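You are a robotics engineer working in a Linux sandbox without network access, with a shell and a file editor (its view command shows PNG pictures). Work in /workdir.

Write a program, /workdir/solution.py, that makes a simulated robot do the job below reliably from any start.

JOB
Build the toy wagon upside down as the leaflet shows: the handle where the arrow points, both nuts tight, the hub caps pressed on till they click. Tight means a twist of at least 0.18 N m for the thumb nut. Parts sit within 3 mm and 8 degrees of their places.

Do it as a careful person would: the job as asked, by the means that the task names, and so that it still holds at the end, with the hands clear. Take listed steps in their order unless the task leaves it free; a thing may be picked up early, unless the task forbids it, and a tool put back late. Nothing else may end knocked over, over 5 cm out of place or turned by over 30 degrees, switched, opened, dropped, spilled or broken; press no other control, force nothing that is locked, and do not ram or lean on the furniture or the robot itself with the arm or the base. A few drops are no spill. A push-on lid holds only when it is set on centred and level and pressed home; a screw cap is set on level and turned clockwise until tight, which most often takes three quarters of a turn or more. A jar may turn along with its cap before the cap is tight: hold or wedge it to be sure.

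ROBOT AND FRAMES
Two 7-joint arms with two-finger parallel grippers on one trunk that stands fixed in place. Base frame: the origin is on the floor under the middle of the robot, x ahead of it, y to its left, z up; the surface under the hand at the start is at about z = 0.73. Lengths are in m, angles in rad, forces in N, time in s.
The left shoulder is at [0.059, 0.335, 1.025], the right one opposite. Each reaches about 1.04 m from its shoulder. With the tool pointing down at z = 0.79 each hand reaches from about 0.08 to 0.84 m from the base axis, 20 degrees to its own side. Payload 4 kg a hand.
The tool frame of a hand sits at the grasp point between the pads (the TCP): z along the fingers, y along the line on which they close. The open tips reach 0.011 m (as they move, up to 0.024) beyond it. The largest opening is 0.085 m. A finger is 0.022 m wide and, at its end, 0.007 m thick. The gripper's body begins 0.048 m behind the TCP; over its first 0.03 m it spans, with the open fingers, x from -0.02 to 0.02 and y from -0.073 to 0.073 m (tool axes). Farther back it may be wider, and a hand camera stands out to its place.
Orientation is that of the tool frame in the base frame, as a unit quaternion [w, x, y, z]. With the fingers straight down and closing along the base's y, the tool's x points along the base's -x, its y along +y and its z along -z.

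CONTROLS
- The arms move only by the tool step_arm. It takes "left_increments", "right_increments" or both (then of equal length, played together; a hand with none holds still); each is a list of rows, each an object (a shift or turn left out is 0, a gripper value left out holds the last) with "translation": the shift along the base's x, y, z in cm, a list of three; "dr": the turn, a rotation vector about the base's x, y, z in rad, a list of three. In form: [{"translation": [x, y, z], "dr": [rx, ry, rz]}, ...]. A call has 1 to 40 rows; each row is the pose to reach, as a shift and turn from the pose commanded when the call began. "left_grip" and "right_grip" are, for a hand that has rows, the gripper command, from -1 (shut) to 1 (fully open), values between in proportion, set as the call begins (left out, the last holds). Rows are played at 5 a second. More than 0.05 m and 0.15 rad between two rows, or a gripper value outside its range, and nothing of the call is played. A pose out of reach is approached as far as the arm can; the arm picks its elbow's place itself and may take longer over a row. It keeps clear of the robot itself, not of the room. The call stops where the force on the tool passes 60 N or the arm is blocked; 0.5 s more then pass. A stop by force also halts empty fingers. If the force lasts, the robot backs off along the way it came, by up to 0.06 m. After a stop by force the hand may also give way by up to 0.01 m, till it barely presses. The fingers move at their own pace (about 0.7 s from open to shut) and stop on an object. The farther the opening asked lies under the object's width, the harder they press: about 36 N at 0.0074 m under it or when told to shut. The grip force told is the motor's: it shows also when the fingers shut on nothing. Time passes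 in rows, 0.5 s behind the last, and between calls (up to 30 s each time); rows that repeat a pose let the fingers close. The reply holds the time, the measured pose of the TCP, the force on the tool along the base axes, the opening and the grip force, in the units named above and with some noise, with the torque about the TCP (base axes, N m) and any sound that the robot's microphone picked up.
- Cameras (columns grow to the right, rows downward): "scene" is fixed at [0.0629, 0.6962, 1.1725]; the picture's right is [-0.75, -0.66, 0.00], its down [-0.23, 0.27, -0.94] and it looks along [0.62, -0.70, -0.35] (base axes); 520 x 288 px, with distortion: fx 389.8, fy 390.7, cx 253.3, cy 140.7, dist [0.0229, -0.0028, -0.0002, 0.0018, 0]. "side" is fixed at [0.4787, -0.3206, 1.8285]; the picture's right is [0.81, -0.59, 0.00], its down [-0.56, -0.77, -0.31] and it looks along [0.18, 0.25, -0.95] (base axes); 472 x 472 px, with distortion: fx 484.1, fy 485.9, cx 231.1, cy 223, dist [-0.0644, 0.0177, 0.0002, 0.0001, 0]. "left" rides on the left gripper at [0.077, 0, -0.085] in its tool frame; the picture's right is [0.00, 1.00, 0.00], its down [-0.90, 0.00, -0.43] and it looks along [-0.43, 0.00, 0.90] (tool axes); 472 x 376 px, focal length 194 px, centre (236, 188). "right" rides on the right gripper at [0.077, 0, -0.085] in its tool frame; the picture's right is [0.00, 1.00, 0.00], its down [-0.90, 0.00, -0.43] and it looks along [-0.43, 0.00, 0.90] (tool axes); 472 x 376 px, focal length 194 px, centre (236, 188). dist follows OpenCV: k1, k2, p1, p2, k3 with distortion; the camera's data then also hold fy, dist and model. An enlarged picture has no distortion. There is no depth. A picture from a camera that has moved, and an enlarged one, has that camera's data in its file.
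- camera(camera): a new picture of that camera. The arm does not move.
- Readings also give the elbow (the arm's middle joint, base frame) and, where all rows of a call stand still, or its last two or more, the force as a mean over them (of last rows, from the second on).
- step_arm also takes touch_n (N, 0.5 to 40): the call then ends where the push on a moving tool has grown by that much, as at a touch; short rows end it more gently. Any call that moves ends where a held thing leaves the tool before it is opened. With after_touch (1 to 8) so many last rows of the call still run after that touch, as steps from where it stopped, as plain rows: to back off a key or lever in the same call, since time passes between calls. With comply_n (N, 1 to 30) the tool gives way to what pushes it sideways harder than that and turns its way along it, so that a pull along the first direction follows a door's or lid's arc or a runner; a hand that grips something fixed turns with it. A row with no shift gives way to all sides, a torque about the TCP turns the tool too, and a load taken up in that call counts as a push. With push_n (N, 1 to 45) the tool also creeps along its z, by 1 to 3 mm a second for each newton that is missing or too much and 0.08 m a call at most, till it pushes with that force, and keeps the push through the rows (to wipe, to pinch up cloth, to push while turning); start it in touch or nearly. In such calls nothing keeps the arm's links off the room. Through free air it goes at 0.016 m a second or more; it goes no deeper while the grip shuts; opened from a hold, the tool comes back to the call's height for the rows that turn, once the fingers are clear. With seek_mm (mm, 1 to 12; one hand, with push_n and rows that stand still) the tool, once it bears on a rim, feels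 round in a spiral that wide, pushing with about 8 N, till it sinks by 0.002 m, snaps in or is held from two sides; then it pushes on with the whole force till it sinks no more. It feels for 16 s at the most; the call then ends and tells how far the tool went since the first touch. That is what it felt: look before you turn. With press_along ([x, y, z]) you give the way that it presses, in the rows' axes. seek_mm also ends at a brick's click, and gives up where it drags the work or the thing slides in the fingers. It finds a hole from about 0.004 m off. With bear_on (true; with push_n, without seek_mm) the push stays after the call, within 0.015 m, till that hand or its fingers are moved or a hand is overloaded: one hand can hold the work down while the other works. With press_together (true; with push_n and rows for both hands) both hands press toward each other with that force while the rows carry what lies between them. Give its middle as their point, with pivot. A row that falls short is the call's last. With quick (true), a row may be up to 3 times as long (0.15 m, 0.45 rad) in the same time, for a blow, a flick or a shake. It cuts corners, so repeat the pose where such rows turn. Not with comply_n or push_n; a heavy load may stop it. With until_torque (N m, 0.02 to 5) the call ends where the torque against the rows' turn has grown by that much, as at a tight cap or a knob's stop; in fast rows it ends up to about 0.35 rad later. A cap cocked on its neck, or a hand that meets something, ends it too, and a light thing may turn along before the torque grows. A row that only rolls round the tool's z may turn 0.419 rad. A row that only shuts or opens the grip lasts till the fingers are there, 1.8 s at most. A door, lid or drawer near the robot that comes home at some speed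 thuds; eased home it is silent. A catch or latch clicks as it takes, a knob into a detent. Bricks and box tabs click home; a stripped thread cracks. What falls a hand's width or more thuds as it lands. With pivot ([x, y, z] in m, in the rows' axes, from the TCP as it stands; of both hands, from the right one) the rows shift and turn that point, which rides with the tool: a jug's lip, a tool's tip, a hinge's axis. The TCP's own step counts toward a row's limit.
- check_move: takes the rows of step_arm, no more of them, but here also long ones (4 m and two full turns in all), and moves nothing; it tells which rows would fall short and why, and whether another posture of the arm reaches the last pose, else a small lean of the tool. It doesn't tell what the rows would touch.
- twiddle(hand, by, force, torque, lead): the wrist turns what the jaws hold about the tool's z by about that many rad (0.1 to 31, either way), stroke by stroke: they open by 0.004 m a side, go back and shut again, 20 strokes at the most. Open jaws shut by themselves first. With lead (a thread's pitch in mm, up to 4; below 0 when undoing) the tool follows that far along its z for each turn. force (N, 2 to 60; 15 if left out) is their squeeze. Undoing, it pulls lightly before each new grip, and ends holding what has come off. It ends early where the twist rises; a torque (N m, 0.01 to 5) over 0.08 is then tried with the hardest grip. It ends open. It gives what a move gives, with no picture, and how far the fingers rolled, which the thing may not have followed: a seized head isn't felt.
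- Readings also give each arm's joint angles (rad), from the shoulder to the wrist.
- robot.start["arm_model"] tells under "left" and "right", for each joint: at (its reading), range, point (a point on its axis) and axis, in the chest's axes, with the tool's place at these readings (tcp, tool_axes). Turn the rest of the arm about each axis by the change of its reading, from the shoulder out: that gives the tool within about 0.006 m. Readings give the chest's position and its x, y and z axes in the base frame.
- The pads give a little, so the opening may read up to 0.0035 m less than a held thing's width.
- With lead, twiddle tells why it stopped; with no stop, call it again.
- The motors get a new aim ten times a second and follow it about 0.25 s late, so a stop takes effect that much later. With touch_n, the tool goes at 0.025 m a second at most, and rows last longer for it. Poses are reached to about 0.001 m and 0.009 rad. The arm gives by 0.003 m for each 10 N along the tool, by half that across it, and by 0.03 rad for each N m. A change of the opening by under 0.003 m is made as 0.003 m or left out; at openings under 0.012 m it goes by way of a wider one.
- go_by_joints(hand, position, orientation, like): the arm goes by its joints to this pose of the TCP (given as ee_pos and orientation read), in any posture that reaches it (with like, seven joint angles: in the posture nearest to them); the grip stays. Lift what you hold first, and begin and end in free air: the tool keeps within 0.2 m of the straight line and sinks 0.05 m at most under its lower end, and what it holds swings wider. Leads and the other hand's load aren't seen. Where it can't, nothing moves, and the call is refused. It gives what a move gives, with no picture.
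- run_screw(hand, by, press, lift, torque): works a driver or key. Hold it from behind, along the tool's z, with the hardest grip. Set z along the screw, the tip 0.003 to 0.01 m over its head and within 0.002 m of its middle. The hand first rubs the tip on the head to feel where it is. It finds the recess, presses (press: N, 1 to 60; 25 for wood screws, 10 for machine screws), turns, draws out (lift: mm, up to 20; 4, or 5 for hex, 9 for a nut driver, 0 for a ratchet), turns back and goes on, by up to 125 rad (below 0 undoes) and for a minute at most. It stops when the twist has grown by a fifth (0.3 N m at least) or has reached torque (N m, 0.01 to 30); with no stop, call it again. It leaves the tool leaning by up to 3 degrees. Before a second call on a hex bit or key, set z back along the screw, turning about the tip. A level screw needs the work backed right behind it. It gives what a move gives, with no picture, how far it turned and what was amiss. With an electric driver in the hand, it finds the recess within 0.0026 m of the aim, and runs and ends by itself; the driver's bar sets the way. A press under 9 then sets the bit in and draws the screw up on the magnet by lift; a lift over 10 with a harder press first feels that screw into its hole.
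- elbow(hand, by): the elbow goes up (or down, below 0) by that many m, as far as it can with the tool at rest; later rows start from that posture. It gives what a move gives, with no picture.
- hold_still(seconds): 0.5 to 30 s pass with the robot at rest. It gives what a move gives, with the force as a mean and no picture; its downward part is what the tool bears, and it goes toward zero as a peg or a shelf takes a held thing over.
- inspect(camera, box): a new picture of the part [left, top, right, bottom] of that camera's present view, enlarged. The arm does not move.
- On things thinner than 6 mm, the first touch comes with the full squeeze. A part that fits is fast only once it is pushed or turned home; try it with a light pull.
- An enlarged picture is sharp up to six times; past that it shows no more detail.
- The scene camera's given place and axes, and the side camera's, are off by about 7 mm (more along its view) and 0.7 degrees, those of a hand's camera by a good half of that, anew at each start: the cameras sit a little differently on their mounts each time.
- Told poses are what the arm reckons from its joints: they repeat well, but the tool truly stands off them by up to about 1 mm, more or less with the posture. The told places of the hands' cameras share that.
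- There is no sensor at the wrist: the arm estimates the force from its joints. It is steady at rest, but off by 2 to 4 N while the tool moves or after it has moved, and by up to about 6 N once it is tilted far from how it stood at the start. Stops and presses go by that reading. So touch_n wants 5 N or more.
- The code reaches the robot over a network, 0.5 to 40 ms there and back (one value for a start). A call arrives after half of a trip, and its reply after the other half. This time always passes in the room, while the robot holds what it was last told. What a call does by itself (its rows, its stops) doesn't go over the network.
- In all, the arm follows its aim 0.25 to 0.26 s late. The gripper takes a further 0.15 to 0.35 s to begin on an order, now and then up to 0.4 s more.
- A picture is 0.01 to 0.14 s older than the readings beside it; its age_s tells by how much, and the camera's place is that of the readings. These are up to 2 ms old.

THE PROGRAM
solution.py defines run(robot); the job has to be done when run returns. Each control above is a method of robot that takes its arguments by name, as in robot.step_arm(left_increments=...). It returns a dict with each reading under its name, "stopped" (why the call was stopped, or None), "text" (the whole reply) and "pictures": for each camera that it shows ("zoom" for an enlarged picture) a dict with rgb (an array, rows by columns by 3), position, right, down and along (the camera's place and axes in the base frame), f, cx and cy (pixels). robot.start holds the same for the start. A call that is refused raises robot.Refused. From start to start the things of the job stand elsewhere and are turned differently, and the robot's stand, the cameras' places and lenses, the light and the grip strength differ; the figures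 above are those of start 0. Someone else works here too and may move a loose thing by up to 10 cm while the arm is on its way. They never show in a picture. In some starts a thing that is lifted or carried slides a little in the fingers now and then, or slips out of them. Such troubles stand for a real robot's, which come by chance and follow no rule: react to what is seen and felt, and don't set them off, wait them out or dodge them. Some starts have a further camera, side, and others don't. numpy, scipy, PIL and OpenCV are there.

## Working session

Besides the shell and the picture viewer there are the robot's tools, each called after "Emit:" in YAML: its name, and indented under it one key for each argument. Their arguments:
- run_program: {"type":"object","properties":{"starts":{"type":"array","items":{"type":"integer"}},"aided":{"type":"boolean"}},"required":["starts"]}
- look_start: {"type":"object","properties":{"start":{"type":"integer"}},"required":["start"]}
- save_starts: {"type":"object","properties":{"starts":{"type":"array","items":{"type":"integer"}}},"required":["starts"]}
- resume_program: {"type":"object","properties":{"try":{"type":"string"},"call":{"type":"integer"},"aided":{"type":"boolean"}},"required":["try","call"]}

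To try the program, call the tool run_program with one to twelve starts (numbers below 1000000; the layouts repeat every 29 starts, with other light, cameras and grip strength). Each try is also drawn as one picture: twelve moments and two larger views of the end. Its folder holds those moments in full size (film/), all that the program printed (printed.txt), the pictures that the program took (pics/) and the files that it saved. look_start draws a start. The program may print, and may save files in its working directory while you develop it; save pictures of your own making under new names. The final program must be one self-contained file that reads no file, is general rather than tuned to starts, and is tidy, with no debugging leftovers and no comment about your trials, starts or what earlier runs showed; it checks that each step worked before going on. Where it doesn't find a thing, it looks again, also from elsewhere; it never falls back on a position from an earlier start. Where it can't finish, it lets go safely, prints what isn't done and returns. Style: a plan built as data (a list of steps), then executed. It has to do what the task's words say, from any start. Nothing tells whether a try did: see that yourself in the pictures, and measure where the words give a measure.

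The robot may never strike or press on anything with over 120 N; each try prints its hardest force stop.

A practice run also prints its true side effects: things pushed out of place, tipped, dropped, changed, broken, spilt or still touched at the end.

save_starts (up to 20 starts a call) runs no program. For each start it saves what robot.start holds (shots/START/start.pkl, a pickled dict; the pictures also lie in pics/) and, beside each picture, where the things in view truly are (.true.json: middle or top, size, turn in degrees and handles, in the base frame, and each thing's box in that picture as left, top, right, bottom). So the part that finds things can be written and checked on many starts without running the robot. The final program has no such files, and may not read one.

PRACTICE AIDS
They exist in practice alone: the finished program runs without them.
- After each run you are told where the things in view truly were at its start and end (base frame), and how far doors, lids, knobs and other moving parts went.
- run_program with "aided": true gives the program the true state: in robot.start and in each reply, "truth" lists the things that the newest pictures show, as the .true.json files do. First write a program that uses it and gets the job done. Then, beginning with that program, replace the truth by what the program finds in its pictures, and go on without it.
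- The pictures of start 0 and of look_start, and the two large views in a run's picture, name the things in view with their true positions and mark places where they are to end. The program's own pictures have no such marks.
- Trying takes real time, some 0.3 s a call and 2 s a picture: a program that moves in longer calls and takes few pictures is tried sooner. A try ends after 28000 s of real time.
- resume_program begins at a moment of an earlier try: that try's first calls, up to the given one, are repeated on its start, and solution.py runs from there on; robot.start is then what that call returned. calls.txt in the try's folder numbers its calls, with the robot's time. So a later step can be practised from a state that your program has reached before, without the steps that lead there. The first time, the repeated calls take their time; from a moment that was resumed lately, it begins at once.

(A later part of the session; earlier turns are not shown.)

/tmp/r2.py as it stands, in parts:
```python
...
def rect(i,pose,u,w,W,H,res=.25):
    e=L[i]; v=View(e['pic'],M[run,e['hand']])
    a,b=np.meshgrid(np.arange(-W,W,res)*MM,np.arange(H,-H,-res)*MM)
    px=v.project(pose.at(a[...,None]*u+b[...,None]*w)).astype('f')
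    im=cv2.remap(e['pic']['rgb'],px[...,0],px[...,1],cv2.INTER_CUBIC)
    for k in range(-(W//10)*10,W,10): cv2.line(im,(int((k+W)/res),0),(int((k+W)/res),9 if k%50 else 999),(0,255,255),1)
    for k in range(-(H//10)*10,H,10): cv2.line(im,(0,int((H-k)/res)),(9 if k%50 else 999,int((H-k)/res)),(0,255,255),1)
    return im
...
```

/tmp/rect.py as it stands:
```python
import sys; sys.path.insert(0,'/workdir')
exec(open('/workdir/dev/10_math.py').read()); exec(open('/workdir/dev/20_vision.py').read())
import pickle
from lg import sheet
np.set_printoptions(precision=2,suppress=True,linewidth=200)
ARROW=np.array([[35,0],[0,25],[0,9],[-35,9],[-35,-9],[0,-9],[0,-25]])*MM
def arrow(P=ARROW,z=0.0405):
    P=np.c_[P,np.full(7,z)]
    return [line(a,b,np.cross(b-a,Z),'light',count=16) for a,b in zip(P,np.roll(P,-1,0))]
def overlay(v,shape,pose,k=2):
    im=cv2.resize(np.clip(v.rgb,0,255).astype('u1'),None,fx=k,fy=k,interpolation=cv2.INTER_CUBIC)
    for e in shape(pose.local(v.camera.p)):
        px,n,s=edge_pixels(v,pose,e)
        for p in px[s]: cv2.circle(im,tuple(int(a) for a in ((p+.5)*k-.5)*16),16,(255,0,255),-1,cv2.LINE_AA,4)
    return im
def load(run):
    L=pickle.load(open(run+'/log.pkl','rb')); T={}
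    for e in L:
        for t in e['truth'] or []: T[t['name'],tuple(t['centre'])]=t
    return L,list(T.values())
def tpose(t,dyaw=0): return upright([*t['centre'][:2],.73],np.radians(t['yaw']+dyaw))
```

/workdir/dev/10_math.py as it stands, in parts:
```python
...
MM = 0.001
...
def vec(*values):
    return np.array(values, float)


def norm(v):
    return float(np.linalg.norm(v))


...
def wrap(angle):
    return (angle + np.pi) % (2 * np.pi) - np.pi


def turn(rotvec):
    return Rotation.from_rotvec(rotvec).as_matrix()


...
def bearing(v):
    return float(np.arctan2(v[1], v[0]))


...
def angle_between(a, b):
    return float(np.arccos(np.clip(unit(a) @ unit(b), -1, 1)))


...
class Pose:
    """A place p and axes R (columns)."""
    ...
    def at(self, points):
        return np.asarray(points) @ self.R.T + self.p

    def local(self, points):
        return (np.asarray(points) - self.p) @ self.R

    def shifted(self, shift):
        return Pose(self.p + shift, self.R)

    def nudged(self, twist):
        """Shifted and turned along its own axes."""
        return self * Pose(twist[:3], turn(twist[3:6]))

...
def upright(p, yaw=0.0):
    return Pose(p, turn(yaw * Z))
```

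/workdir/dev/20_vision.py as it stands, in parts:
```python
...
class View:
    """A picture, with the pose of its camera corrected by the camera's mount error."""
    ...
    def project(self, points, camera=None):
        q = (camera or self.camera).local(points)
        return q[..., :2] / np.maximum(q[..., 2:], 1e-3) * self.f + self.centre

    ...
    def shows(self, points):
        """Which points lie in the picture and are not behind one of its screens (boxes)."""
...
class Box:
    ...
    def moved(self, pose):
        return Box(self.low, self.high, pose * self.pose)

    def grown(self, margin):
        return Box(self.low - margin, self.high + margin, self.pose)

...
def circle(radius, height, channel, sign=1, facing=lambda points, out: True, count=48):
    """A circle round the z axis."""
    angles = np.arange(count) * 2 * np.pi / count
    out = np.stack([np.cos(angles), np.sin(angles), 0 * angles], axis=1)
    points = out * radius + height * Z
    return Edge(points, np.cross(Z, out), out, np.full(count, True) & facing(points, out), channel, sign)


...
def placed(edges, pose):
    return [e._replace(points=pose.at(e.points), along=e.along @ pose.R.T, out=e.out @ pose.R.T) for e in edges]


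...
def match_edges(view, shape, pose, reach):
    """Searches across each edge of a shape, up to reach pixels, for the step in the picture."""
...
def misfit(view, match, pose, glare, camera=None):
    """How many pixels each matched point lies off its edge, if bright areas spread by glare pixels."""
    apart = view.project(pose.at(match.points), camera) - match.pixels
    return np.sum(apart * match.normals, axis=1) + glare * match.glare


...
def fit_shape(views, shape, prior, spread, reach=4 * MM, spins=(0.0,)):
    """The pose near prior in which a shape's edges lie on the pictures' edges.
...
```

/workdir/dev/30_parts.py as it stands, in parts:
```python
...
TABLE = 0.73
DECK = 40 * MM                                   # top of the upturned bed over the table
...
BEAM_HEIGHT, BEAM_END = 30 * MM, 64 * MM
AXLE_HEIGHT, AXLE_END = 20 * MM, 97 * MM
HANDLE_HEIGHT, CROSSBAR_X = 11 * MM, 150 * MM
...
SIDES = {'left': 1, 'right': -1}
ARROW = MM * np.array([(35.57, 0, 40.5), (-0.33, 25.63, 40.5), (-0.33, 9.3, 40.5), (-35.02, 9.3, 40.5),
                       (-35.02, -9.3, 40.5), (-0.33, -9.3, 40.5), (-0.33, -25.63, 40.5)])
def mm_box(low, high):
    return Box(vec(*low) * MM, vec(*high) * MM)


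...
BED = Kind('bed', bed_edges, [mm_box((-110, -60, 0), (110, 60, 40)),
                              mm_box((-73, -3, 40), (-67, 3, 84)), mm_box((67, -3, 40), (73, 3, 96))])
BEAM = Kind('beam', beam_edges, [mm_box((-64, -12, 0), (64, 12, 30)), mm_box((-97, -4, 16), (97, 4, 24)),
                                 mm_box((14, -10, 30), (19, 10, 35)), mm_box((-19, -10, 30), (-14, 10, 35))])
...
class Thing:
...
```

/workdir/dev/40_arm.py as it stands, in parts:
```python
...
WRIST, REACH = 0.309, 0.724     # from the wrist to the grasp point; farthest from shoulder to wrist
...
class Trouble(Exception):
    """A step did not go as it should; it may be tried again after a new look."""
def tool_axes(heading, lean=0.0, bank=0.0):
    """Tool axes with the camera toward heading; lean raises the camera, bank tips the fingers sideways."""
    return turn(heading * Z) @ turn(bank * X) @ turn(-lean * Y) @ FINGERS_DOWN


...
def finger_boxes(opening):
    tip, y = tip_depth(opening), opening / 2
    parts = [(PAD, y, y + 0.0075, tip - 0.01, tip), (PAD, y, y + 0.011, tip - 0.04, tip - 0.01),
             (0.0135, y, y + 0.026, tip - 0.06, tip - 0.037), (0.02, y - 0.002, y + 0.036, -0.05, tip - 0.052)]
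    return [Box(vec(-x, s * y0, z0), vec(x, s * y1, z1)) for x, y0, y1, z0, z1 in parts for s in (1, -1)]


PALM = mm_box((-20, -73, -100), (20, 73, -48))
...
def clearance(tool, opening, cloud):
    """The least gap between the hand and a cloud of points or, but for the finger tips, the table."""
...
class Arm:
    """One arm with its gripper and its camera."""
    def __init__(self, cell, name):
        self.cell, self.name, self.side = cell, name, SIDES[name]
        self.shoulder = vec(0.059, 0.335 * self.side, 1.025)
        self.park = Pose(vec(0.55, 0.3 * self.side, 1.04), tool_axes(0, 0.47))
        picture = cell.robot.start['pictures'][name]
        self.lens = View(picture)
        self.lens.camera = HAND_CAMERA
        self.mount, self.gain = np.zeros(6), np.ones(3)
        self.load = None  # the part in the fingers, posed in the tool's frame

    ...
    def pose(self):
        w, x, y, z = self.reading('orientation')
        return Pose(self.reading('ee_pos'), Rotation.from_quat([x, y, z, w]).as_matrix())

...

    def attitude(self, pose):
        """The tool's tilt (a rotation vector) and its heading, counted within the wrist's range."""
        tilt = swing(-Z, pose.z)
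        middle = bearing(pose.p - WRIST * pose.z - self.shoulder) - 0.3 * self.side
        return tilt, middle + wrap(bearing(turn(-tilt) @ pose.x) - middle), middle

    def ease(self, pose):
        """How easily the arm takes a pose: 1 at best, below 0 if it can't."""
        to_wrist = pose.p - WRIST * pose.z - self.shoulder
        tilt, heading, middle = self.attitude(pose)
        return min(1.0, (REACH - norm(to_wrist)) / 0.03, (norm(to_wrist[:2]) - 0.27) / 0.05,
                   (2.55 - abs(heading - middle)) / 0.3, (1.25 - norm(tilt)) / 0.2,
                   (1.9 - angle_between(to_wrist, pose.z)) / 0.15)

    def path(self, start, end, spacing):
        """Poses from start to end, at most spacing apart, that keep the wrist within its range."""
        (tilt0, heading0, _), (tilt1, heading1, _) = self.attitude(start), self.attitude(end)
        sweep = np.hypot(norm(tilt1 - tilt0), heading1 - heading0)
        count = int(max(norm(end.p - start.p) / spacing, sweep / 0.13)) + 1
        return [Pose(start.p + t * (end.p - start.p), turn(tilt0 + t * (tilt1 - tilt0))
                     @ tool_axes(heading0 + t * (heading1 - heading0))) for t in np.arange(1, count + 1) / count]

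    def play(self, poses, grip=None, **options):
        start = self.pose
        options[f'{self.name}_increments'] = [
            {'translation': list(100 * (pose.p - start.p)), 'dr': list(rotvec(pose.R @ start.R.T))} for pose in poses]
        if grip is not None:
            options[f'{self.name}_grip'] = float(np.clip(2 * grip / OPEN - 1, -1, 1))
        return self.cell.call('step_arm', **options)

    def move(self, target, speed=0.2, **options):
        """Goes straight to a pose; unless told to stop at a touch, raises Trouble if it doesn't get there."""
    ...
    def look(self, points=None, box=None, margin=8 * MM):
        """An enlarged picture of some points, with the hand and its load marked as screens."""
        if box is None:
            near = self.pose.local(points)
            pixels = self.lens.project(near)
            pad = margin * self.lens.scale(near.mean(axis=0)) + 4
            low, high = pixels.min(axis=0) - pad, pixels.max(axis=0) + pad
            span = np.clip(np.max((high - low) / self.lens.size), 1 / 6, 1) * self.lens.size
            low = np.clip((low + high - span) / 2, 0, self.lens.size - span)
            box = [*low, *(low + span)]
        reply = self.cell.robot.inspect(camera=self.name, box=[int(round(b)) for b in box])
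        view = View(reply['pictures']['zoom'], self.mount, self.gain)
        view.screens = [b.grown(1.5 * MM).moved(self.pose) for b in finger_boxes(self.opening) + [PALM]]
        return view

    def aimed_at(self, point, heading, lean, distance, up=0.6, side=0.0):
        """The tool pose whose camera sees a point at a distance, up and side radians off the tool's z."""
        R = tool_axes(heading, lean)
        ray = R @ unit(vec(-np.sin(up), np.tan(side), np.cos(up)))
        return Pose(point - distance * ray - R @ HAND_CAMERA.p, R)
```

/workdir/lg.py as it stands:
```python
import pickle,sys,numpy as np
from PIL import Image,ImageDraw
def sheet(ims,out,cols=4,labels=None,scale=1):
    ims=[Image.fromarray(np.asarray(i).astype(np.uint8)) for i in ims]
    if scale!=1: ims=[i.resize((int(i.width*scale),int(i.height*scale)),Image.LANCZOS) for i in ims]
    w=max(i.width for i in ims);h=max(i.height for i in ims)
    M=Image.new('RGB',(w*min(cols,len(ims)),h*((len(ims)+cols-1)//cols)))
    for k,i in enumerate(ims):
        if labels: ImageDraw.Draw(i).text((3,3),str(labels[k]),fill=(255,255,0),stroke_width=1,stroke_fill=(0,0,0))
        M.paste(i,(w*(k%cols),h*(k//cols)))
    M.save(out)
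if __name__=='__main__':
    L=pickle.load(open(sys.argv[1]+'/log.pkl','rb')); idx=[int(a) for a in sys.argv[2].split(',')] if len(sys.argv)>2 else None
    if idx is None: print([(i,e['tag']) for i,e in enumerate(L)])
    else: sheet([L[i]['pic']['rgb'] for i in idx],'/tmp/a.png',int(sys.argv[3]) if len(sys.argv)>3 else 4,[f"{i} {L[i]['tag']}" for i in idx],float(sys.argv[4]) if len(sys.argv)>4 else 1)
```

View /workdir/start0/pics/000_side.png

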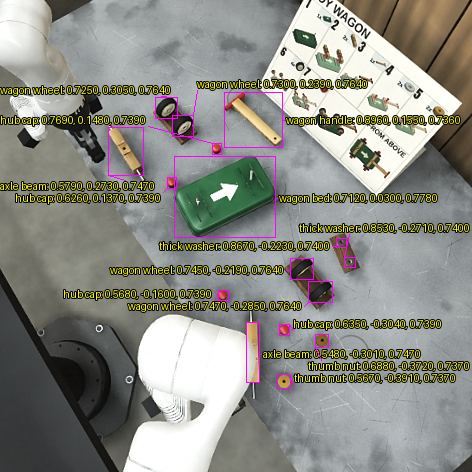

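```bash
cd /workdir && cat > /tmp/ax.py <<'E'
exec(open('/tmp/rect.py').read()); exec(open('/workdir/dev/30_parts.py').read())
M=pickle.load(open('/tmp/mounts2.pkl','rb'))
ims=[]
for run,idx,h in (('runs/005_start11',(18,21,22,20),'left'),('runs/004_start9',(11,12,13,14),'left')):
    L,T=load(run)
    V=[View(L[i]['pic'],M[run,h] if (run,h) in M else np.zeros(6)) for i in idx]
    t=[t for t in L[idx[0]]['truth'] if t['name']=='axle beam' and t['centre'][1]>0][0]
    for v in V:
        f=fit_shape([v],beam_edges,tpose(t),[.003,.003,.0005,.005,.005,.03])
        def sh(eye):
            E=[]
            for x in (-97,-64,64,97):
                E+=placed([circle(3.3*MM,0,'light',count=12)],Pose(vec(x,0,20)*MM,turn(np.pi/2*Y)))
            return E
        im=overlay(v,sh,f.pose,4)
        ends=[v.project(f.pose.at(vec(s*80,0,20)*MM)) for s in (1,-1)]
        e=min((1,-1),key=lambda s:norm(f.pose.at(vec(s*80,0,20)*MM)-v.camera.p))
        c=(v.project(f.pose.at(vec(e*80,0,20)*MM))*4).astype(int)
        im=np.pad(im,((200,200),(200,200),(0,0)))[c[1]:c[1]+400,c[0]:c[0]+400]
        ims.append(im)
sheet(ims,'/tmp/a.png',4)
E
python3 /tmp/ax.py
```

```text
(no output)
```

View /tmp/a.png

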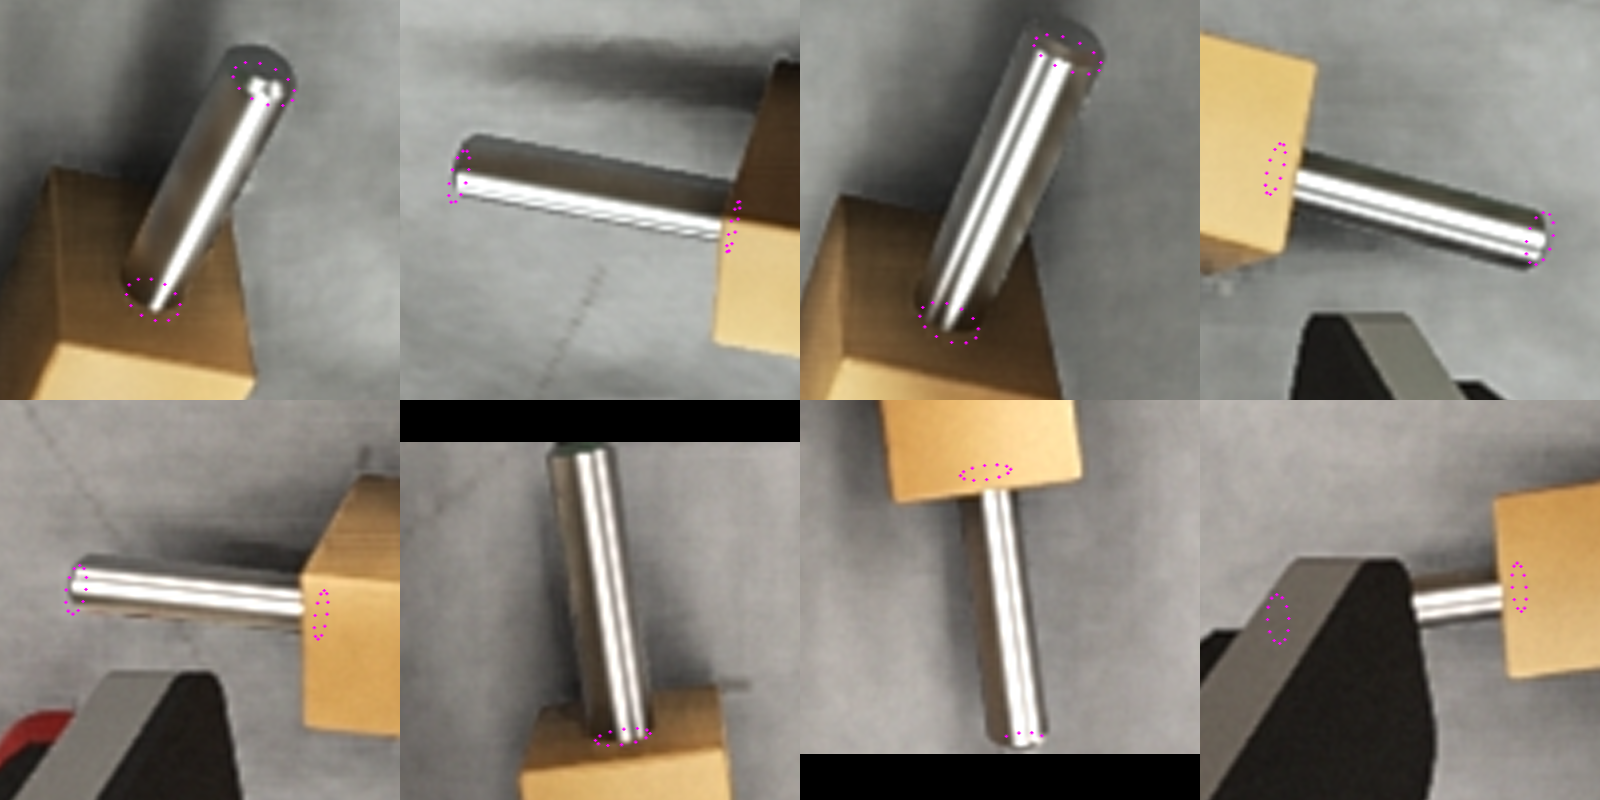

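```bash
cd /workdir && cat > /tmp/ax.py <<'E'
exec(open('/tmp/rect.py').read()); exec(open('/workdir/dev/30_parts.py').read())
M=pickle.load(open('/tmp/mounts2.pkl','rb'))
ims=[]
for H in (18,17):
 for run,idx,h in (('runs/005_start11',(18,21,22),'left'),('runs/004_start9',(11,),'left')):
    L,T=load(run)
    V=[View(L[i]['pic'],M[run,h] if (run,h) in M else np.zeros(6)) for i in idx]
    t=[t for t in L[idx[0]]['truth'] if t['name']=='axle beam' and t['centre'][1]>0][0]
    for v in V:
        f=fit_shape([v],beam_edges,tpose(t),[.003,.003,.0005,.005,.005,.03])
        def sh(eye):
            E=[]
            for x in (-96,-64,64,96):
                E+=placed([circle(4*MM,0,'light',count=16)],Pose(vec(x,0,H)*MM,turn(np.pi/2*Y)))
            return E
        im=overlay(v,sh,f.pose,4)
        e=min((1,-1),key=lambda s:norm(f.pose.at(vec(s*80,0,20)*MM)-v.camera.p))
        c=(v.project(f.pose.at(vec(e*80,0,20)*MM))*4).astype(int)
        im=np.pad(im,((200,200),(200,200),(0,0)))[c[1]:c[1]+400,c[0]:c[0]+400]
        ims.append(im)
sheet(ims,'/tmp/a.png',4)
E
python3 /tmp/ax.py
```

```text
(no output)
```

View /tmp/a.png

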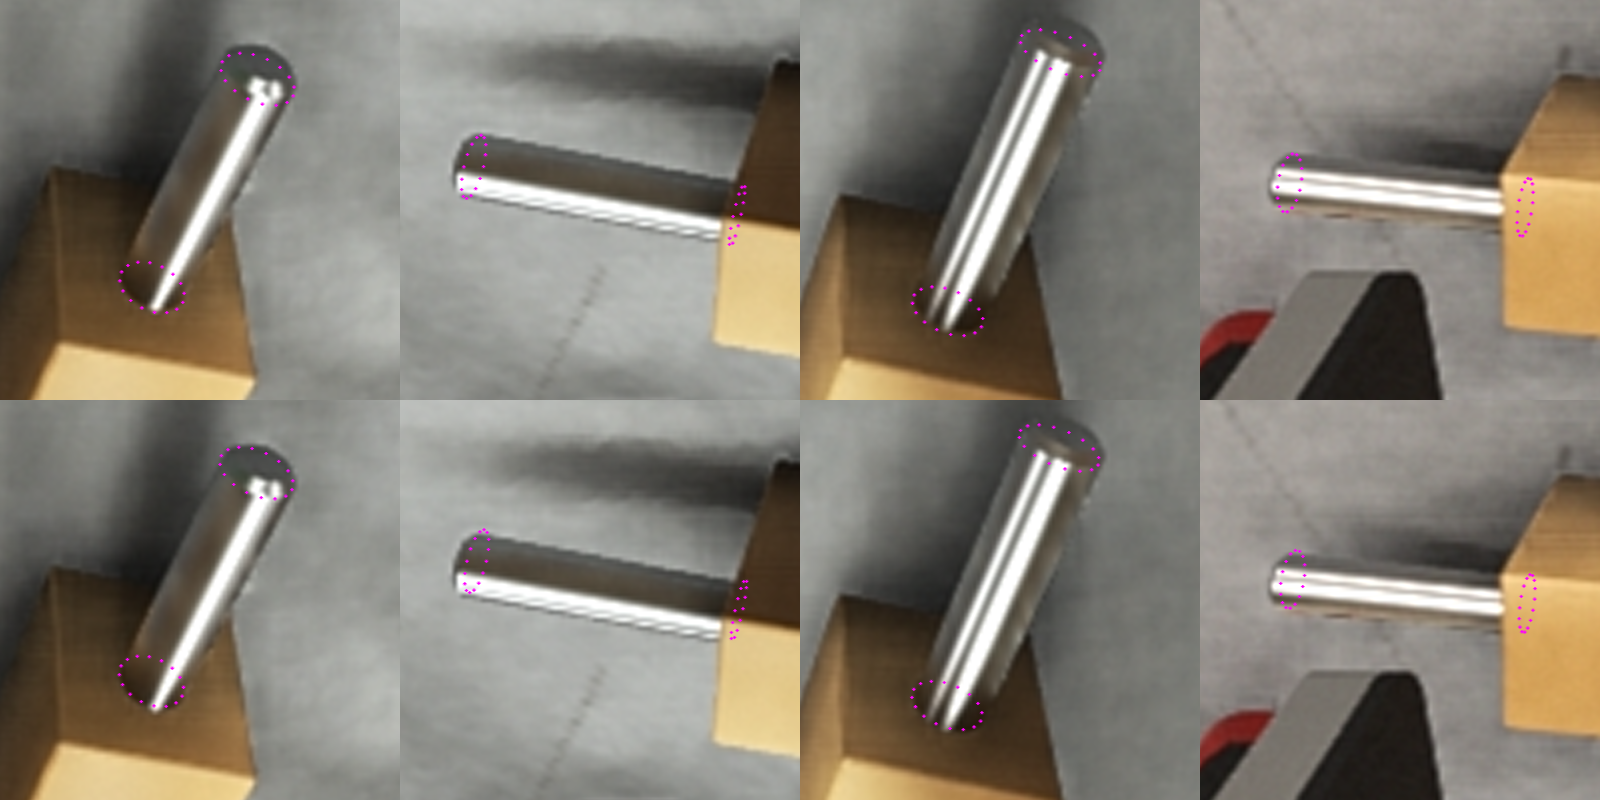

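```bash
cd /workdir && python3 - <<'E'
import re
s=open('dev/30_parts.py').read()
s=s.replace("AXLE_HEIGHT, AXLE_END = 20 * MM, 97 * MM","AXLE_HEIGHT, AXLE_END = 18 * MM, 98 * MM")
s=s.replace("mm_box((-97, -4, 16), (97, 4, 24))","mm_box((-98, -4, 14), (98, 4, 22))")
open('dev/30_parts.py','w').write(s)
s=open('dev/40_arm.py').read()
old=s[s.index("    def attitude(self, pose):"):s.index("    def play(self")]
new='''    def attitude(self, pose):
        """Heading, lean and bank of the tool, and how far that heading is from the middle of the wrist's range."""
        middle = bearing(pose.p - WRIST * pose.z - self.shoulder) - 0.3 * self.side
        twist = wrap(bearing(pose.y) + np.pi / 2 - middle)
        bank = -np.arcsin(np.clip(pose.y[2], -1, 1))
        x = pose.x @ tool_axes(middle + twist, 0, bank)
        return vec(middle + twist, np.arctan2(-x[2], x[0]), bank), twist

    def ease(self, pose):
        """How easily the arm takes a pose: 1 at best, below 0 if it can't."""
        wrist = pose.p - WRIST * pose.z
        to_wrist = wrist - self.shoulder
        return min(1.0, (REACH - norm(to_wrist)) / 0.03, (norm(to_wrist[:2]) - 0.27) / 0.05,
                   (self.side * wrist[1] + 0.08) / 0.08, (2.55 - abs(self.attitude(pose)[1])) / 0.3,
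                   (1.25 - angle_between(pose.z, -Z)) / 0.2, (1.9 - angle_between(to_wrist, pose.z)) / 0.15)

    def path(self, start, end, spacing):
        """Poses from start to end, at most spacing apart, that keep the wrist within its range."""
        first, last = self.attitude(start)[0], self.attitude(end)[0]
        count = int(max(norm(end.p - start.p) / spacing, norm(last - first) / 0.11)) + 1
        return [Pose(start.p + t * (end.p - start.p), tool_axes(*(first + t * (last - first))))
                for t in np.arange(1, count + 1) / count]

'''
s=s.replace(old,new)
open('dev/40_arm.py','w').write(s)
E
cat > dev/50_cell.py <<'E'


# ---------------------------------------------------------------- the work cell

ON_TABLE = vec(6 * MM, 6 * MM, 0.4 * MM, 0.004, 0.004, 0.1)   # how far off a thing on the table may be
GOOD_FIT = 0.55                                               # least share of edge points that must agree


def gap_to(thing, cloud):
    """The least gap between a thing and a cloud of points."""
    near = cloud[np.linalg.norm(cloud - thing.middle, axis=1) < thing.kind.radius + 0.03]
    return min([box.distance(near).min() for box in thing.boxes]) if len(near) else 0.03


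class Cell:
    """The robot, and what it knows of the things on the table."""

    def __init__(self, robot):
        self.robot, self.readings = robot, robot.start
        self.arms = [Arm(self, name) for name in SIDES]
        self.bed = None
        self.things = []   # loose parts and fixtures
        self.fitted = []   # steps that are done

    def call(self, name, **arguments):
        self.readings = getattr(self.robot, name)(**arguments)
        return self.readings

    def other(self, arm):
        return self.arms[arm is self.arms[0]]

    def wagon(self):
        return [Thing(BED, self.bed)] + [Thing(step.kind, self.bed * step.slot) for step in self.fitted]

    def cloud(self, but=None):
        return np.concatenate([thing.cloud for thing in self.wagon() + self.things if thing is not but])

    def room(self, arm, tool, cloud):
        """The least gap that the hand and its load would have at a pose."""
        gap = clearance(tool, arm.opening, cloud)
        if arm.load:
            load = Thing(arm.load.kind, tool * arm.load.pose)
            gap = min(gap, gap_to(load, cloud), load.cloud[:, 2].min() - TABLE)
        return gap

    def travel(self, arm, target):
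        """Goes up, across and down to a pose, no higher than it takes to clear everything."""
        cloud, start = self.cloud(), arm.pose
        for height in np.arange(min(start.p[2], target.p[2]), 1.1, 0.01):
            up, over = (pose.shifted(max(height - pose.p[2], 0) * Z) for pose in (start, target))
            if all(self.room(arm, pose, cloud) > 12 * MM for pose in [up] + arm.path(up, over, 0.012)):
                break
        if up.p[2] > start.p[2]:
            arm.move(up, 0.1)
        arm.move(over)
        if over.p[2] > target.p[2]:
            arm.move(target, 0.1)

    def park(self, arm):
        if norm(arm.pose.p - arm.park.p) > 0.01:
            self.travel(arm, arm.park)

    def screens(self, arm, tool):
        """What may hide things from the hand's camera."""
        boxes = [box.moved(tool) for box in finger_boxes(arm.opening) + [PALM]]
        if arm.load:
            boxes += Thing(arm.load.kind, tool * arm.load.pose).boxes
        return [box.grown(1.5 * MM) for box in boxes]

    def in_sight(self, arm, tool, points):
        """The share of points that the hand's camera would show from a tool pose."""
        arm.lens.screens = self.screens(arm, Pose())
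        return float(np.mean(arm.lens.shows(tool.local(points))))

    def locate(self, arm, thing, spread, reach=4 * MM, shape=None, spins=(0.0,)):
        """Takes an enlarged picture of a thing and fits it there."""
        shape = shape or thing.kind.edges
        view = arm.look(outline_points(shape, thing.pose), margin=reach + 2 * MM)
        view.screens = self.screens(arm, arm.pose)
        return fit_shape([view], shape, thing.pose, spread, reach, spins)

    def find_bed(self, arm, reach=6 * MM):
        fit = self.locate(arm, Thing(BED, self.bed), ON_TABLE, reach, spins=(-0.1, 0.0, 0.1))
        if fit.support < GOOD_FIT or fit.count < 40:
            raise Trouble("the bed's arrow is not where it was")
        self.bed = upright(vec(*fit.pose.p[:2], TABLE), fit.pose.yaw)
        return fit.pose


def outline_points(shape, pose):
    return pose.at(np.concatenate([edge.points for edge in shape(Z)]))


# Views of the arrow that tell a camera's mount error: heading (of the left hand), lean, distance, up, side.
CALIBRATION = [(0.0, 0.7, 0.33, 0.5, 0.0), (0.7, 0.7, 0.22, 0.55, 0.0), (0.0, 0.7, 0.21, 0.4, 0.46),
               (0.0, 0.7, 0.21, 0.4, -0.46), (-1.57, 0.3, 0.21, 0.2, 0.0), (-1.57, 0.6, 0.23, 0.55, 0.0),
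               (-1.57, 0.0, 0.26, 0.55, 0.3)]


def calibrate(cell, arm):
    """Finds how the hand's camera truly sits on its mount, from several views of the bed's arrow."""
    views, matches = [], []
    for heading, lean, distance, up, side in CALIBRATION:
        tool = arm.aimed_at(cell.bed.at(DECK * Z), heading * arm.side, lean, distance, up, side * arm.side)
        tool = next((pose for pose in (tool.shifted(shift) for shift in APART)
                     if arm.ease(pose) > 0 and cell.room(arm, pose, cell.cloud()) > 15 * MM), None)
        if tool is None:
            continue
        cell.travel(arm, tool)
        view = arm.look(cell.bed.at(ARROW), margin=18 * MM)
        view.screens = cell.screens(arm, arm.pose)
        fit = fit_shape([view], bed_edges, cell.bed, vec(0.01, 0.01, 0.01, 0.02, 0.02, 0.05), 18 * MM)
        if fit.support > 0.7 and fit.count > 60:
            views.append(view)
            matches.append(match_edges(view, bed_edges, fit.pose, 3))
    if len(views) < 5:
        raise Trouble(f'the {arm.name} camera got too few views of the arrow')

    def bed_at(x):
        return cell.bed.nudged(vec(x[6], x[7], 0, 0, 0, x[8]))

    def errors(x):
        own = x[9:].reshape(-1, 4)   # each view's own small shift, and its glare
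        return np.concatenate([misfit(view, match, bed_at(x), glare, view.told.nudged(x[:6]).shifted(shift)) * match.found
                               for view, match, (*shift, glare) in zip(views, matches, own)]
                              + [0.7 * (own / vec(0.3 * MM, 0.3 * MM, 0.3 * MM, GLARE)).ravel()])

    x = least_squares(errors, np.zeros(9 + 4 * len(views)), x_scale='jac', loss='soft_l1').x
    if np.abs(x[9:].reshape(-1, 4)[:, :3]).max() > 1.2 * MM:
        raise Trouble('the bed moved while it was being looked at')
    arm.mount, arm.calibrated, cell.bed = x[:6], True, bed_at(x)


APART = [vec(x, 0, z) for z in (0, 0.02, 0.04) for x in (0, -0.02, -0.04, -0.06)]
E
python3 - <<'E'
s=open('/workdir/dev/40_arm.py').read()
s=s.replace("""        view = View(reply['pictures']['zoom'], self.mount, self.gain)
        view.screens = [b.grown(1.5 * MM).moved(self.pose) for b in finger_boxes(self.opening) + [PALM]]
        return view
""","""        return View(reply['pictures']['zoom'], self.mount, self.gain)
""").replace('''"""An enlarged picture of some points, with the hand and its load marked as screens."""''','''"""An enlarged picture of some points, or of a box in the camera's view."""''')
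s=s.replace("self.mount, self.gain = np.zeros(6), np.ones(3)","self.mount, self.gain, self.calibrated = np.zeros(6), np.ones(3), False")
open('/workdir/dev/40_arm.py','w').write(s)
E
cat lay.py; python3 - <<'E'
import json,glob
d=json.load(open(glob.glob('/workdir/shots/0/pics/*side.true.json')[0]))
print(d if isinstance(d,dict) else d[:16])
E
```

```text
import json,pickle,glob,numpy as np,os
for s in range(29):
    if not os.path.exists(f'shots/{s}'): continue
    st=pickle.load(open(f'shots/{s}/start.pkl','rb'))
    T={}
    for f in glob.glob(f'shots/{s}/pics/*.true.json'):
        for t in json.load(open(f))['things']:
            T[(t['name'],tuple(t['centre']))]=t
    print('start',s,list(st['pictures']),len(T),st['left_ee_pos'],st['right_ee_pos'])
    for n in ['wagon bed','axle beam','wagon handle','thick washer','thumb nut','wagon wheel','hub cap']:
        print('   ',n,[(*t['centre'],t['yaw']) for k,t in T.items() if k[0]==n], set(tuple(t['size']) for k,t in T.items() if k[0]==n))
    print('   ',set(k[0] for k in T)-set(['wagon bed','axle beam','wagon handle','thick washer','thumb nut','wagon wheel','hub cap']))
{'time_s': 0.0, 'things': [{'name': 'wagon bed', 'centre': [0.712, 0.03, 0.778], 'size': [0.12, 0.22, 0.097], 'yaw': -98.0, 'tilt': 0, 'foot_top_z': [0.73, 0.827], 'box': [174, 156, 275, 237]}, {'name': 'axle beam', 'centre': [0.579, 0.273, 0.747], 'size': [0.128, 0.024, 0.035], 'yaw': -93.0, 'tilt': 0, 'foot_top_z': [0.73, 0.765], 'box': [108, 127, 143, 175]}, {'name': 'wagon wheel', 'centre': [0.725, 0.305, 0.764], 'size': [0.058, 0.058, 0.018], 'yaw': -176.0, 'tilt': 90, 'foot_top_z': [0.734, 0.794], 'box': [155, 97, 177, 118]}, {'name': 'wagon wheel', 'centre': [0.73, 0.239, 0.764], 'size': [0.058, 0.058, 0.018], 'yaw': -176.0, 'tilt': 90, 'foot_top_z':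 [0.734, 0.794], 'box': [172, 115, 193, 136]}, {'name': 'thick washer', 'centre': [0.867, -0.223, 0.74], 'size': [0.023, 0.022, 0.004], 'yaw': -106.0, 'tilt': 0, 'foot_top_z': [0.738, 0.742], 'box': [336, 238, 346, 247]}, {'name': 'axle beam', 'centre': [0.548, -0.301, 0.747], 'size': [0.128, 0.024, 0.035], 'yaw': -125.0, 'tilt': 0, 'foot_top_z': [0.73, 0.765], 'box': [246, 322, 259, 382]}, {'name': 'wagon wheel', 'centre': [0.745, -0.219, 0.764], 'size': [0.058, 0.058, 0.018], 'yaw': 2.0, 'tilt': 90, 'foot_top_z': [0.734, 0.794], 'box': [290, 258, 313, 279]}, {'name': 'wagon wheel', 'centre': [0.747, -0.285, 0.764], 'size': [0.058, 0.058, 0.018], 'yaw': 2.0, 'tilt': 90, 'foot_top_z': [0.734, 0.794], 'box': [308, 281, 332, 302]}, {'name': 'thick washer', 'centre': [0.853, -0.271, 0.74], 'size': [0.023, 0.022, 0.004], 'yaw': -106.0, 'tilt': 0, 'foot_top_z': [0.738, 0.742], 'box': [344, 257, 355, 267]}, {'name': 'wagon handle', 'centre': [0.896, 0.155, 0.736], 'size': [0.066, 0.169, 0.012], 'yaw': 7.0, 'tilt': 0, 'foot_top_z': [0.73, 0.742], 'box': [224, 92, 282, 147]}, {'name': 'hub cap', 'centre': [0.626, 0.137, 0.739], 'size': [0.022, 0.022, 0.018], 'yaw': -115.0, 'tilt': 0, 'foot_top_z': [0.73, 0.748], 'box': [167, 177, 176, 188]}, {'name': 'hub cap', 'centre': [0.769, 0.148, 0.739], 'size': [0.022, 0.022, 0.018], 'yaw': -78.0, 'tilt': 0, 'foot_top_z': [0.73, 0.748], 'box': [212, 143, 221, 154]}, {'name': 'thumb nut', 'centre': [0.567, -0.391, 0.737], 'size': [0.028, 0.027, 0.015], 'yaw': -92.0, 'tilt': 0, 'foot_top_z': [0.73, 0.745], 'box': [277, 374, 290, 388]}, {'name': 'hub cap', 'centre': [0.568, -0.16, 0.739], 'size': [0.022, 0.022, 0.018], 'yaw': -115.0, 'tilt': 0, 'foot_top_z': [0.73, 0.748], 'box': [218, 290, 228, 300]}, {'name': 'hub cap', 'centre': [0.635, -0.304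, 0.739], 'size': [0.022, 0.022, 0.018], 'yaw': -84.0, 'tilt': 0, 'foot_top_z': [0.73, 0.748], 'box': [279, 324, 289, 335]}, {'name': 'thumb nut', 'centre': [0.688, -0.372, 0.737], 'size': [0.028, 0.027, 0.015], 'yaw': -127.0, 'tilt': 0, 'foot_top_z': [0.73, 0.745], 'box': [315, 334, 328, 347]}]}
```

```bash
cd /workdir && python3 lg.py runs/005_start11 23,24,25,47,48,49 3 && cp /tmp/a.png /tmp/b.png && python3 lg.py runs/004_start9 53,54,55,56,50,51 3
```

```text
(no output)
```

View /tmp/b.png

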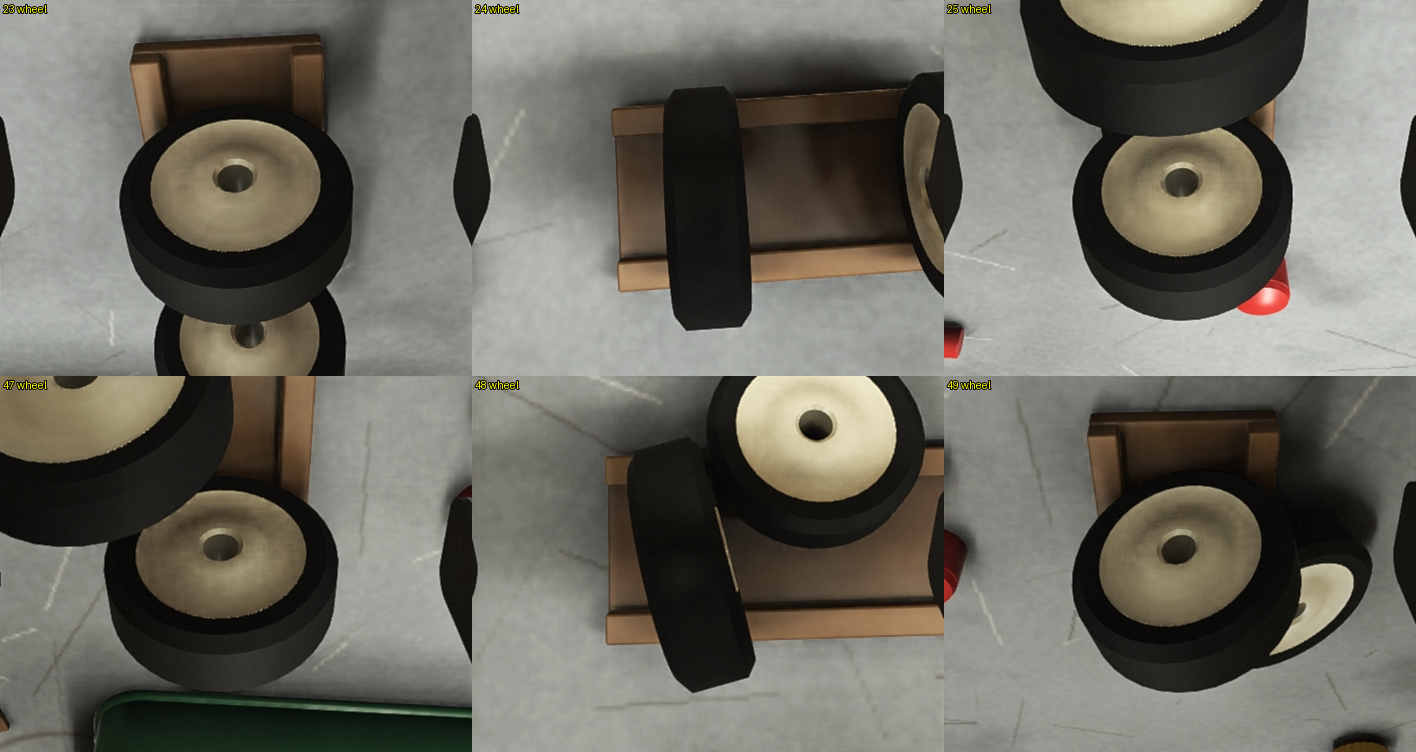

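View /tmp/a.png

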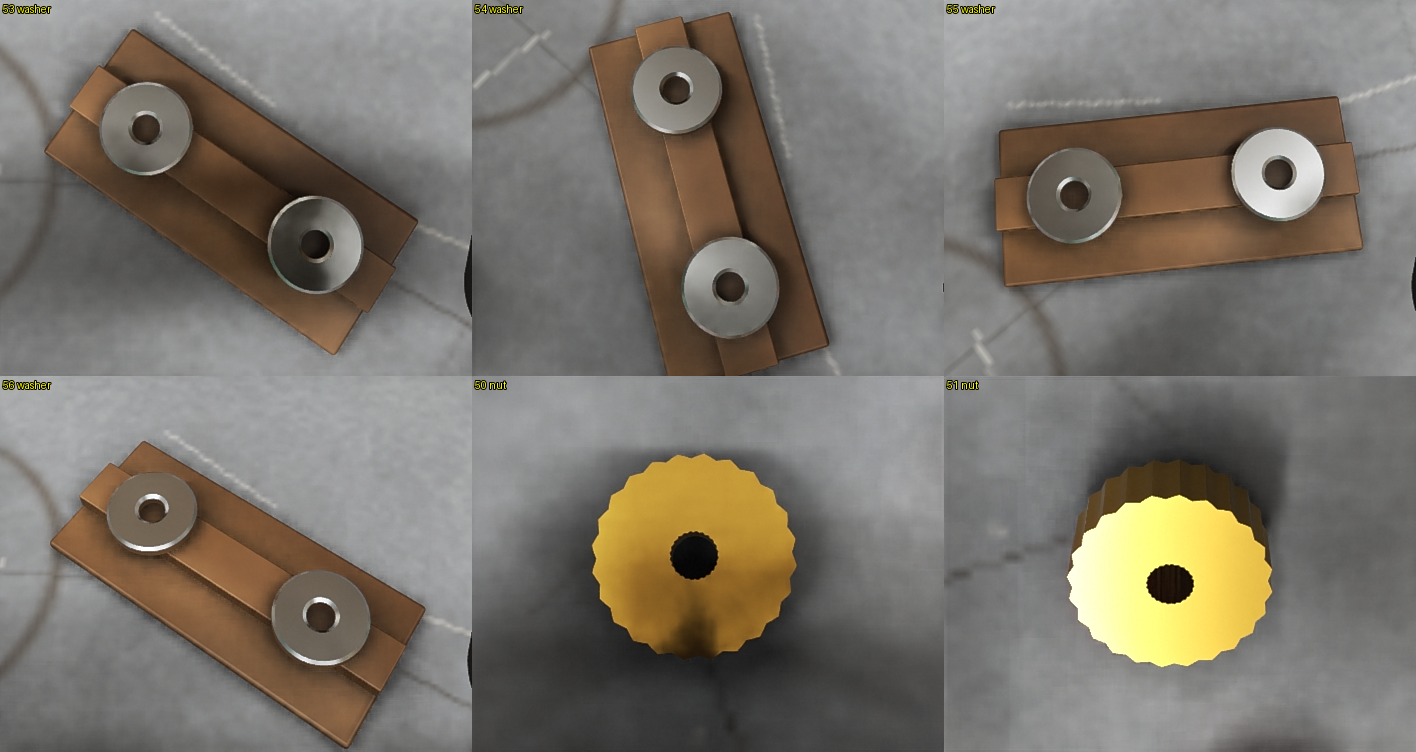

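```bash
cd /workdir && df -h . | tail -1; ls runs/005_start11/pics | head -8; head -12 runs/005_start11/calls.txt; cat runs/005_start11/pics/$(ls runs/005_start11/pics | grep json | sed -n 4p) | head -40; du -sh runs/005_start11/pics; cat runs/005_start11/printed.txt | tail -5
```

```text
/dev/vda        252G  1.6G   80G   2% /
000_left.json
000_left.png
000_right.json
000_right.png
000_scene.json
000_scene.png
000_side.json
000_side.png
1 0.0 s camera
2 0.1 s camera
3 3.2 s step_arm
4 6.2 s step_arm
5 6.2 s inspect
6 7.7 s step_arm
7 7.7 s inspect
8 8.8 s step_arm
9 8.8 s inspect
10 11.3 s step_arm
11 11.3 s inspect
12 13.0 s step_arm
{"position": [0.4447, -0.1132, 1.8147], "right": [0.3558, -0.9346, 0.0], "down": [-0.9188, -0.3498, -0.1828], "along": [0.1708, 0.065, -0.9832], "f": 451.2, "cx": 231.1, "cy": 223.0, "fy": 452.8, "dist": [-0.0644, 0.0177, 0.0002, 0.0001, 0], "model": "radial", "age_s": 0.094}13M	runs/005_start11/pics
```

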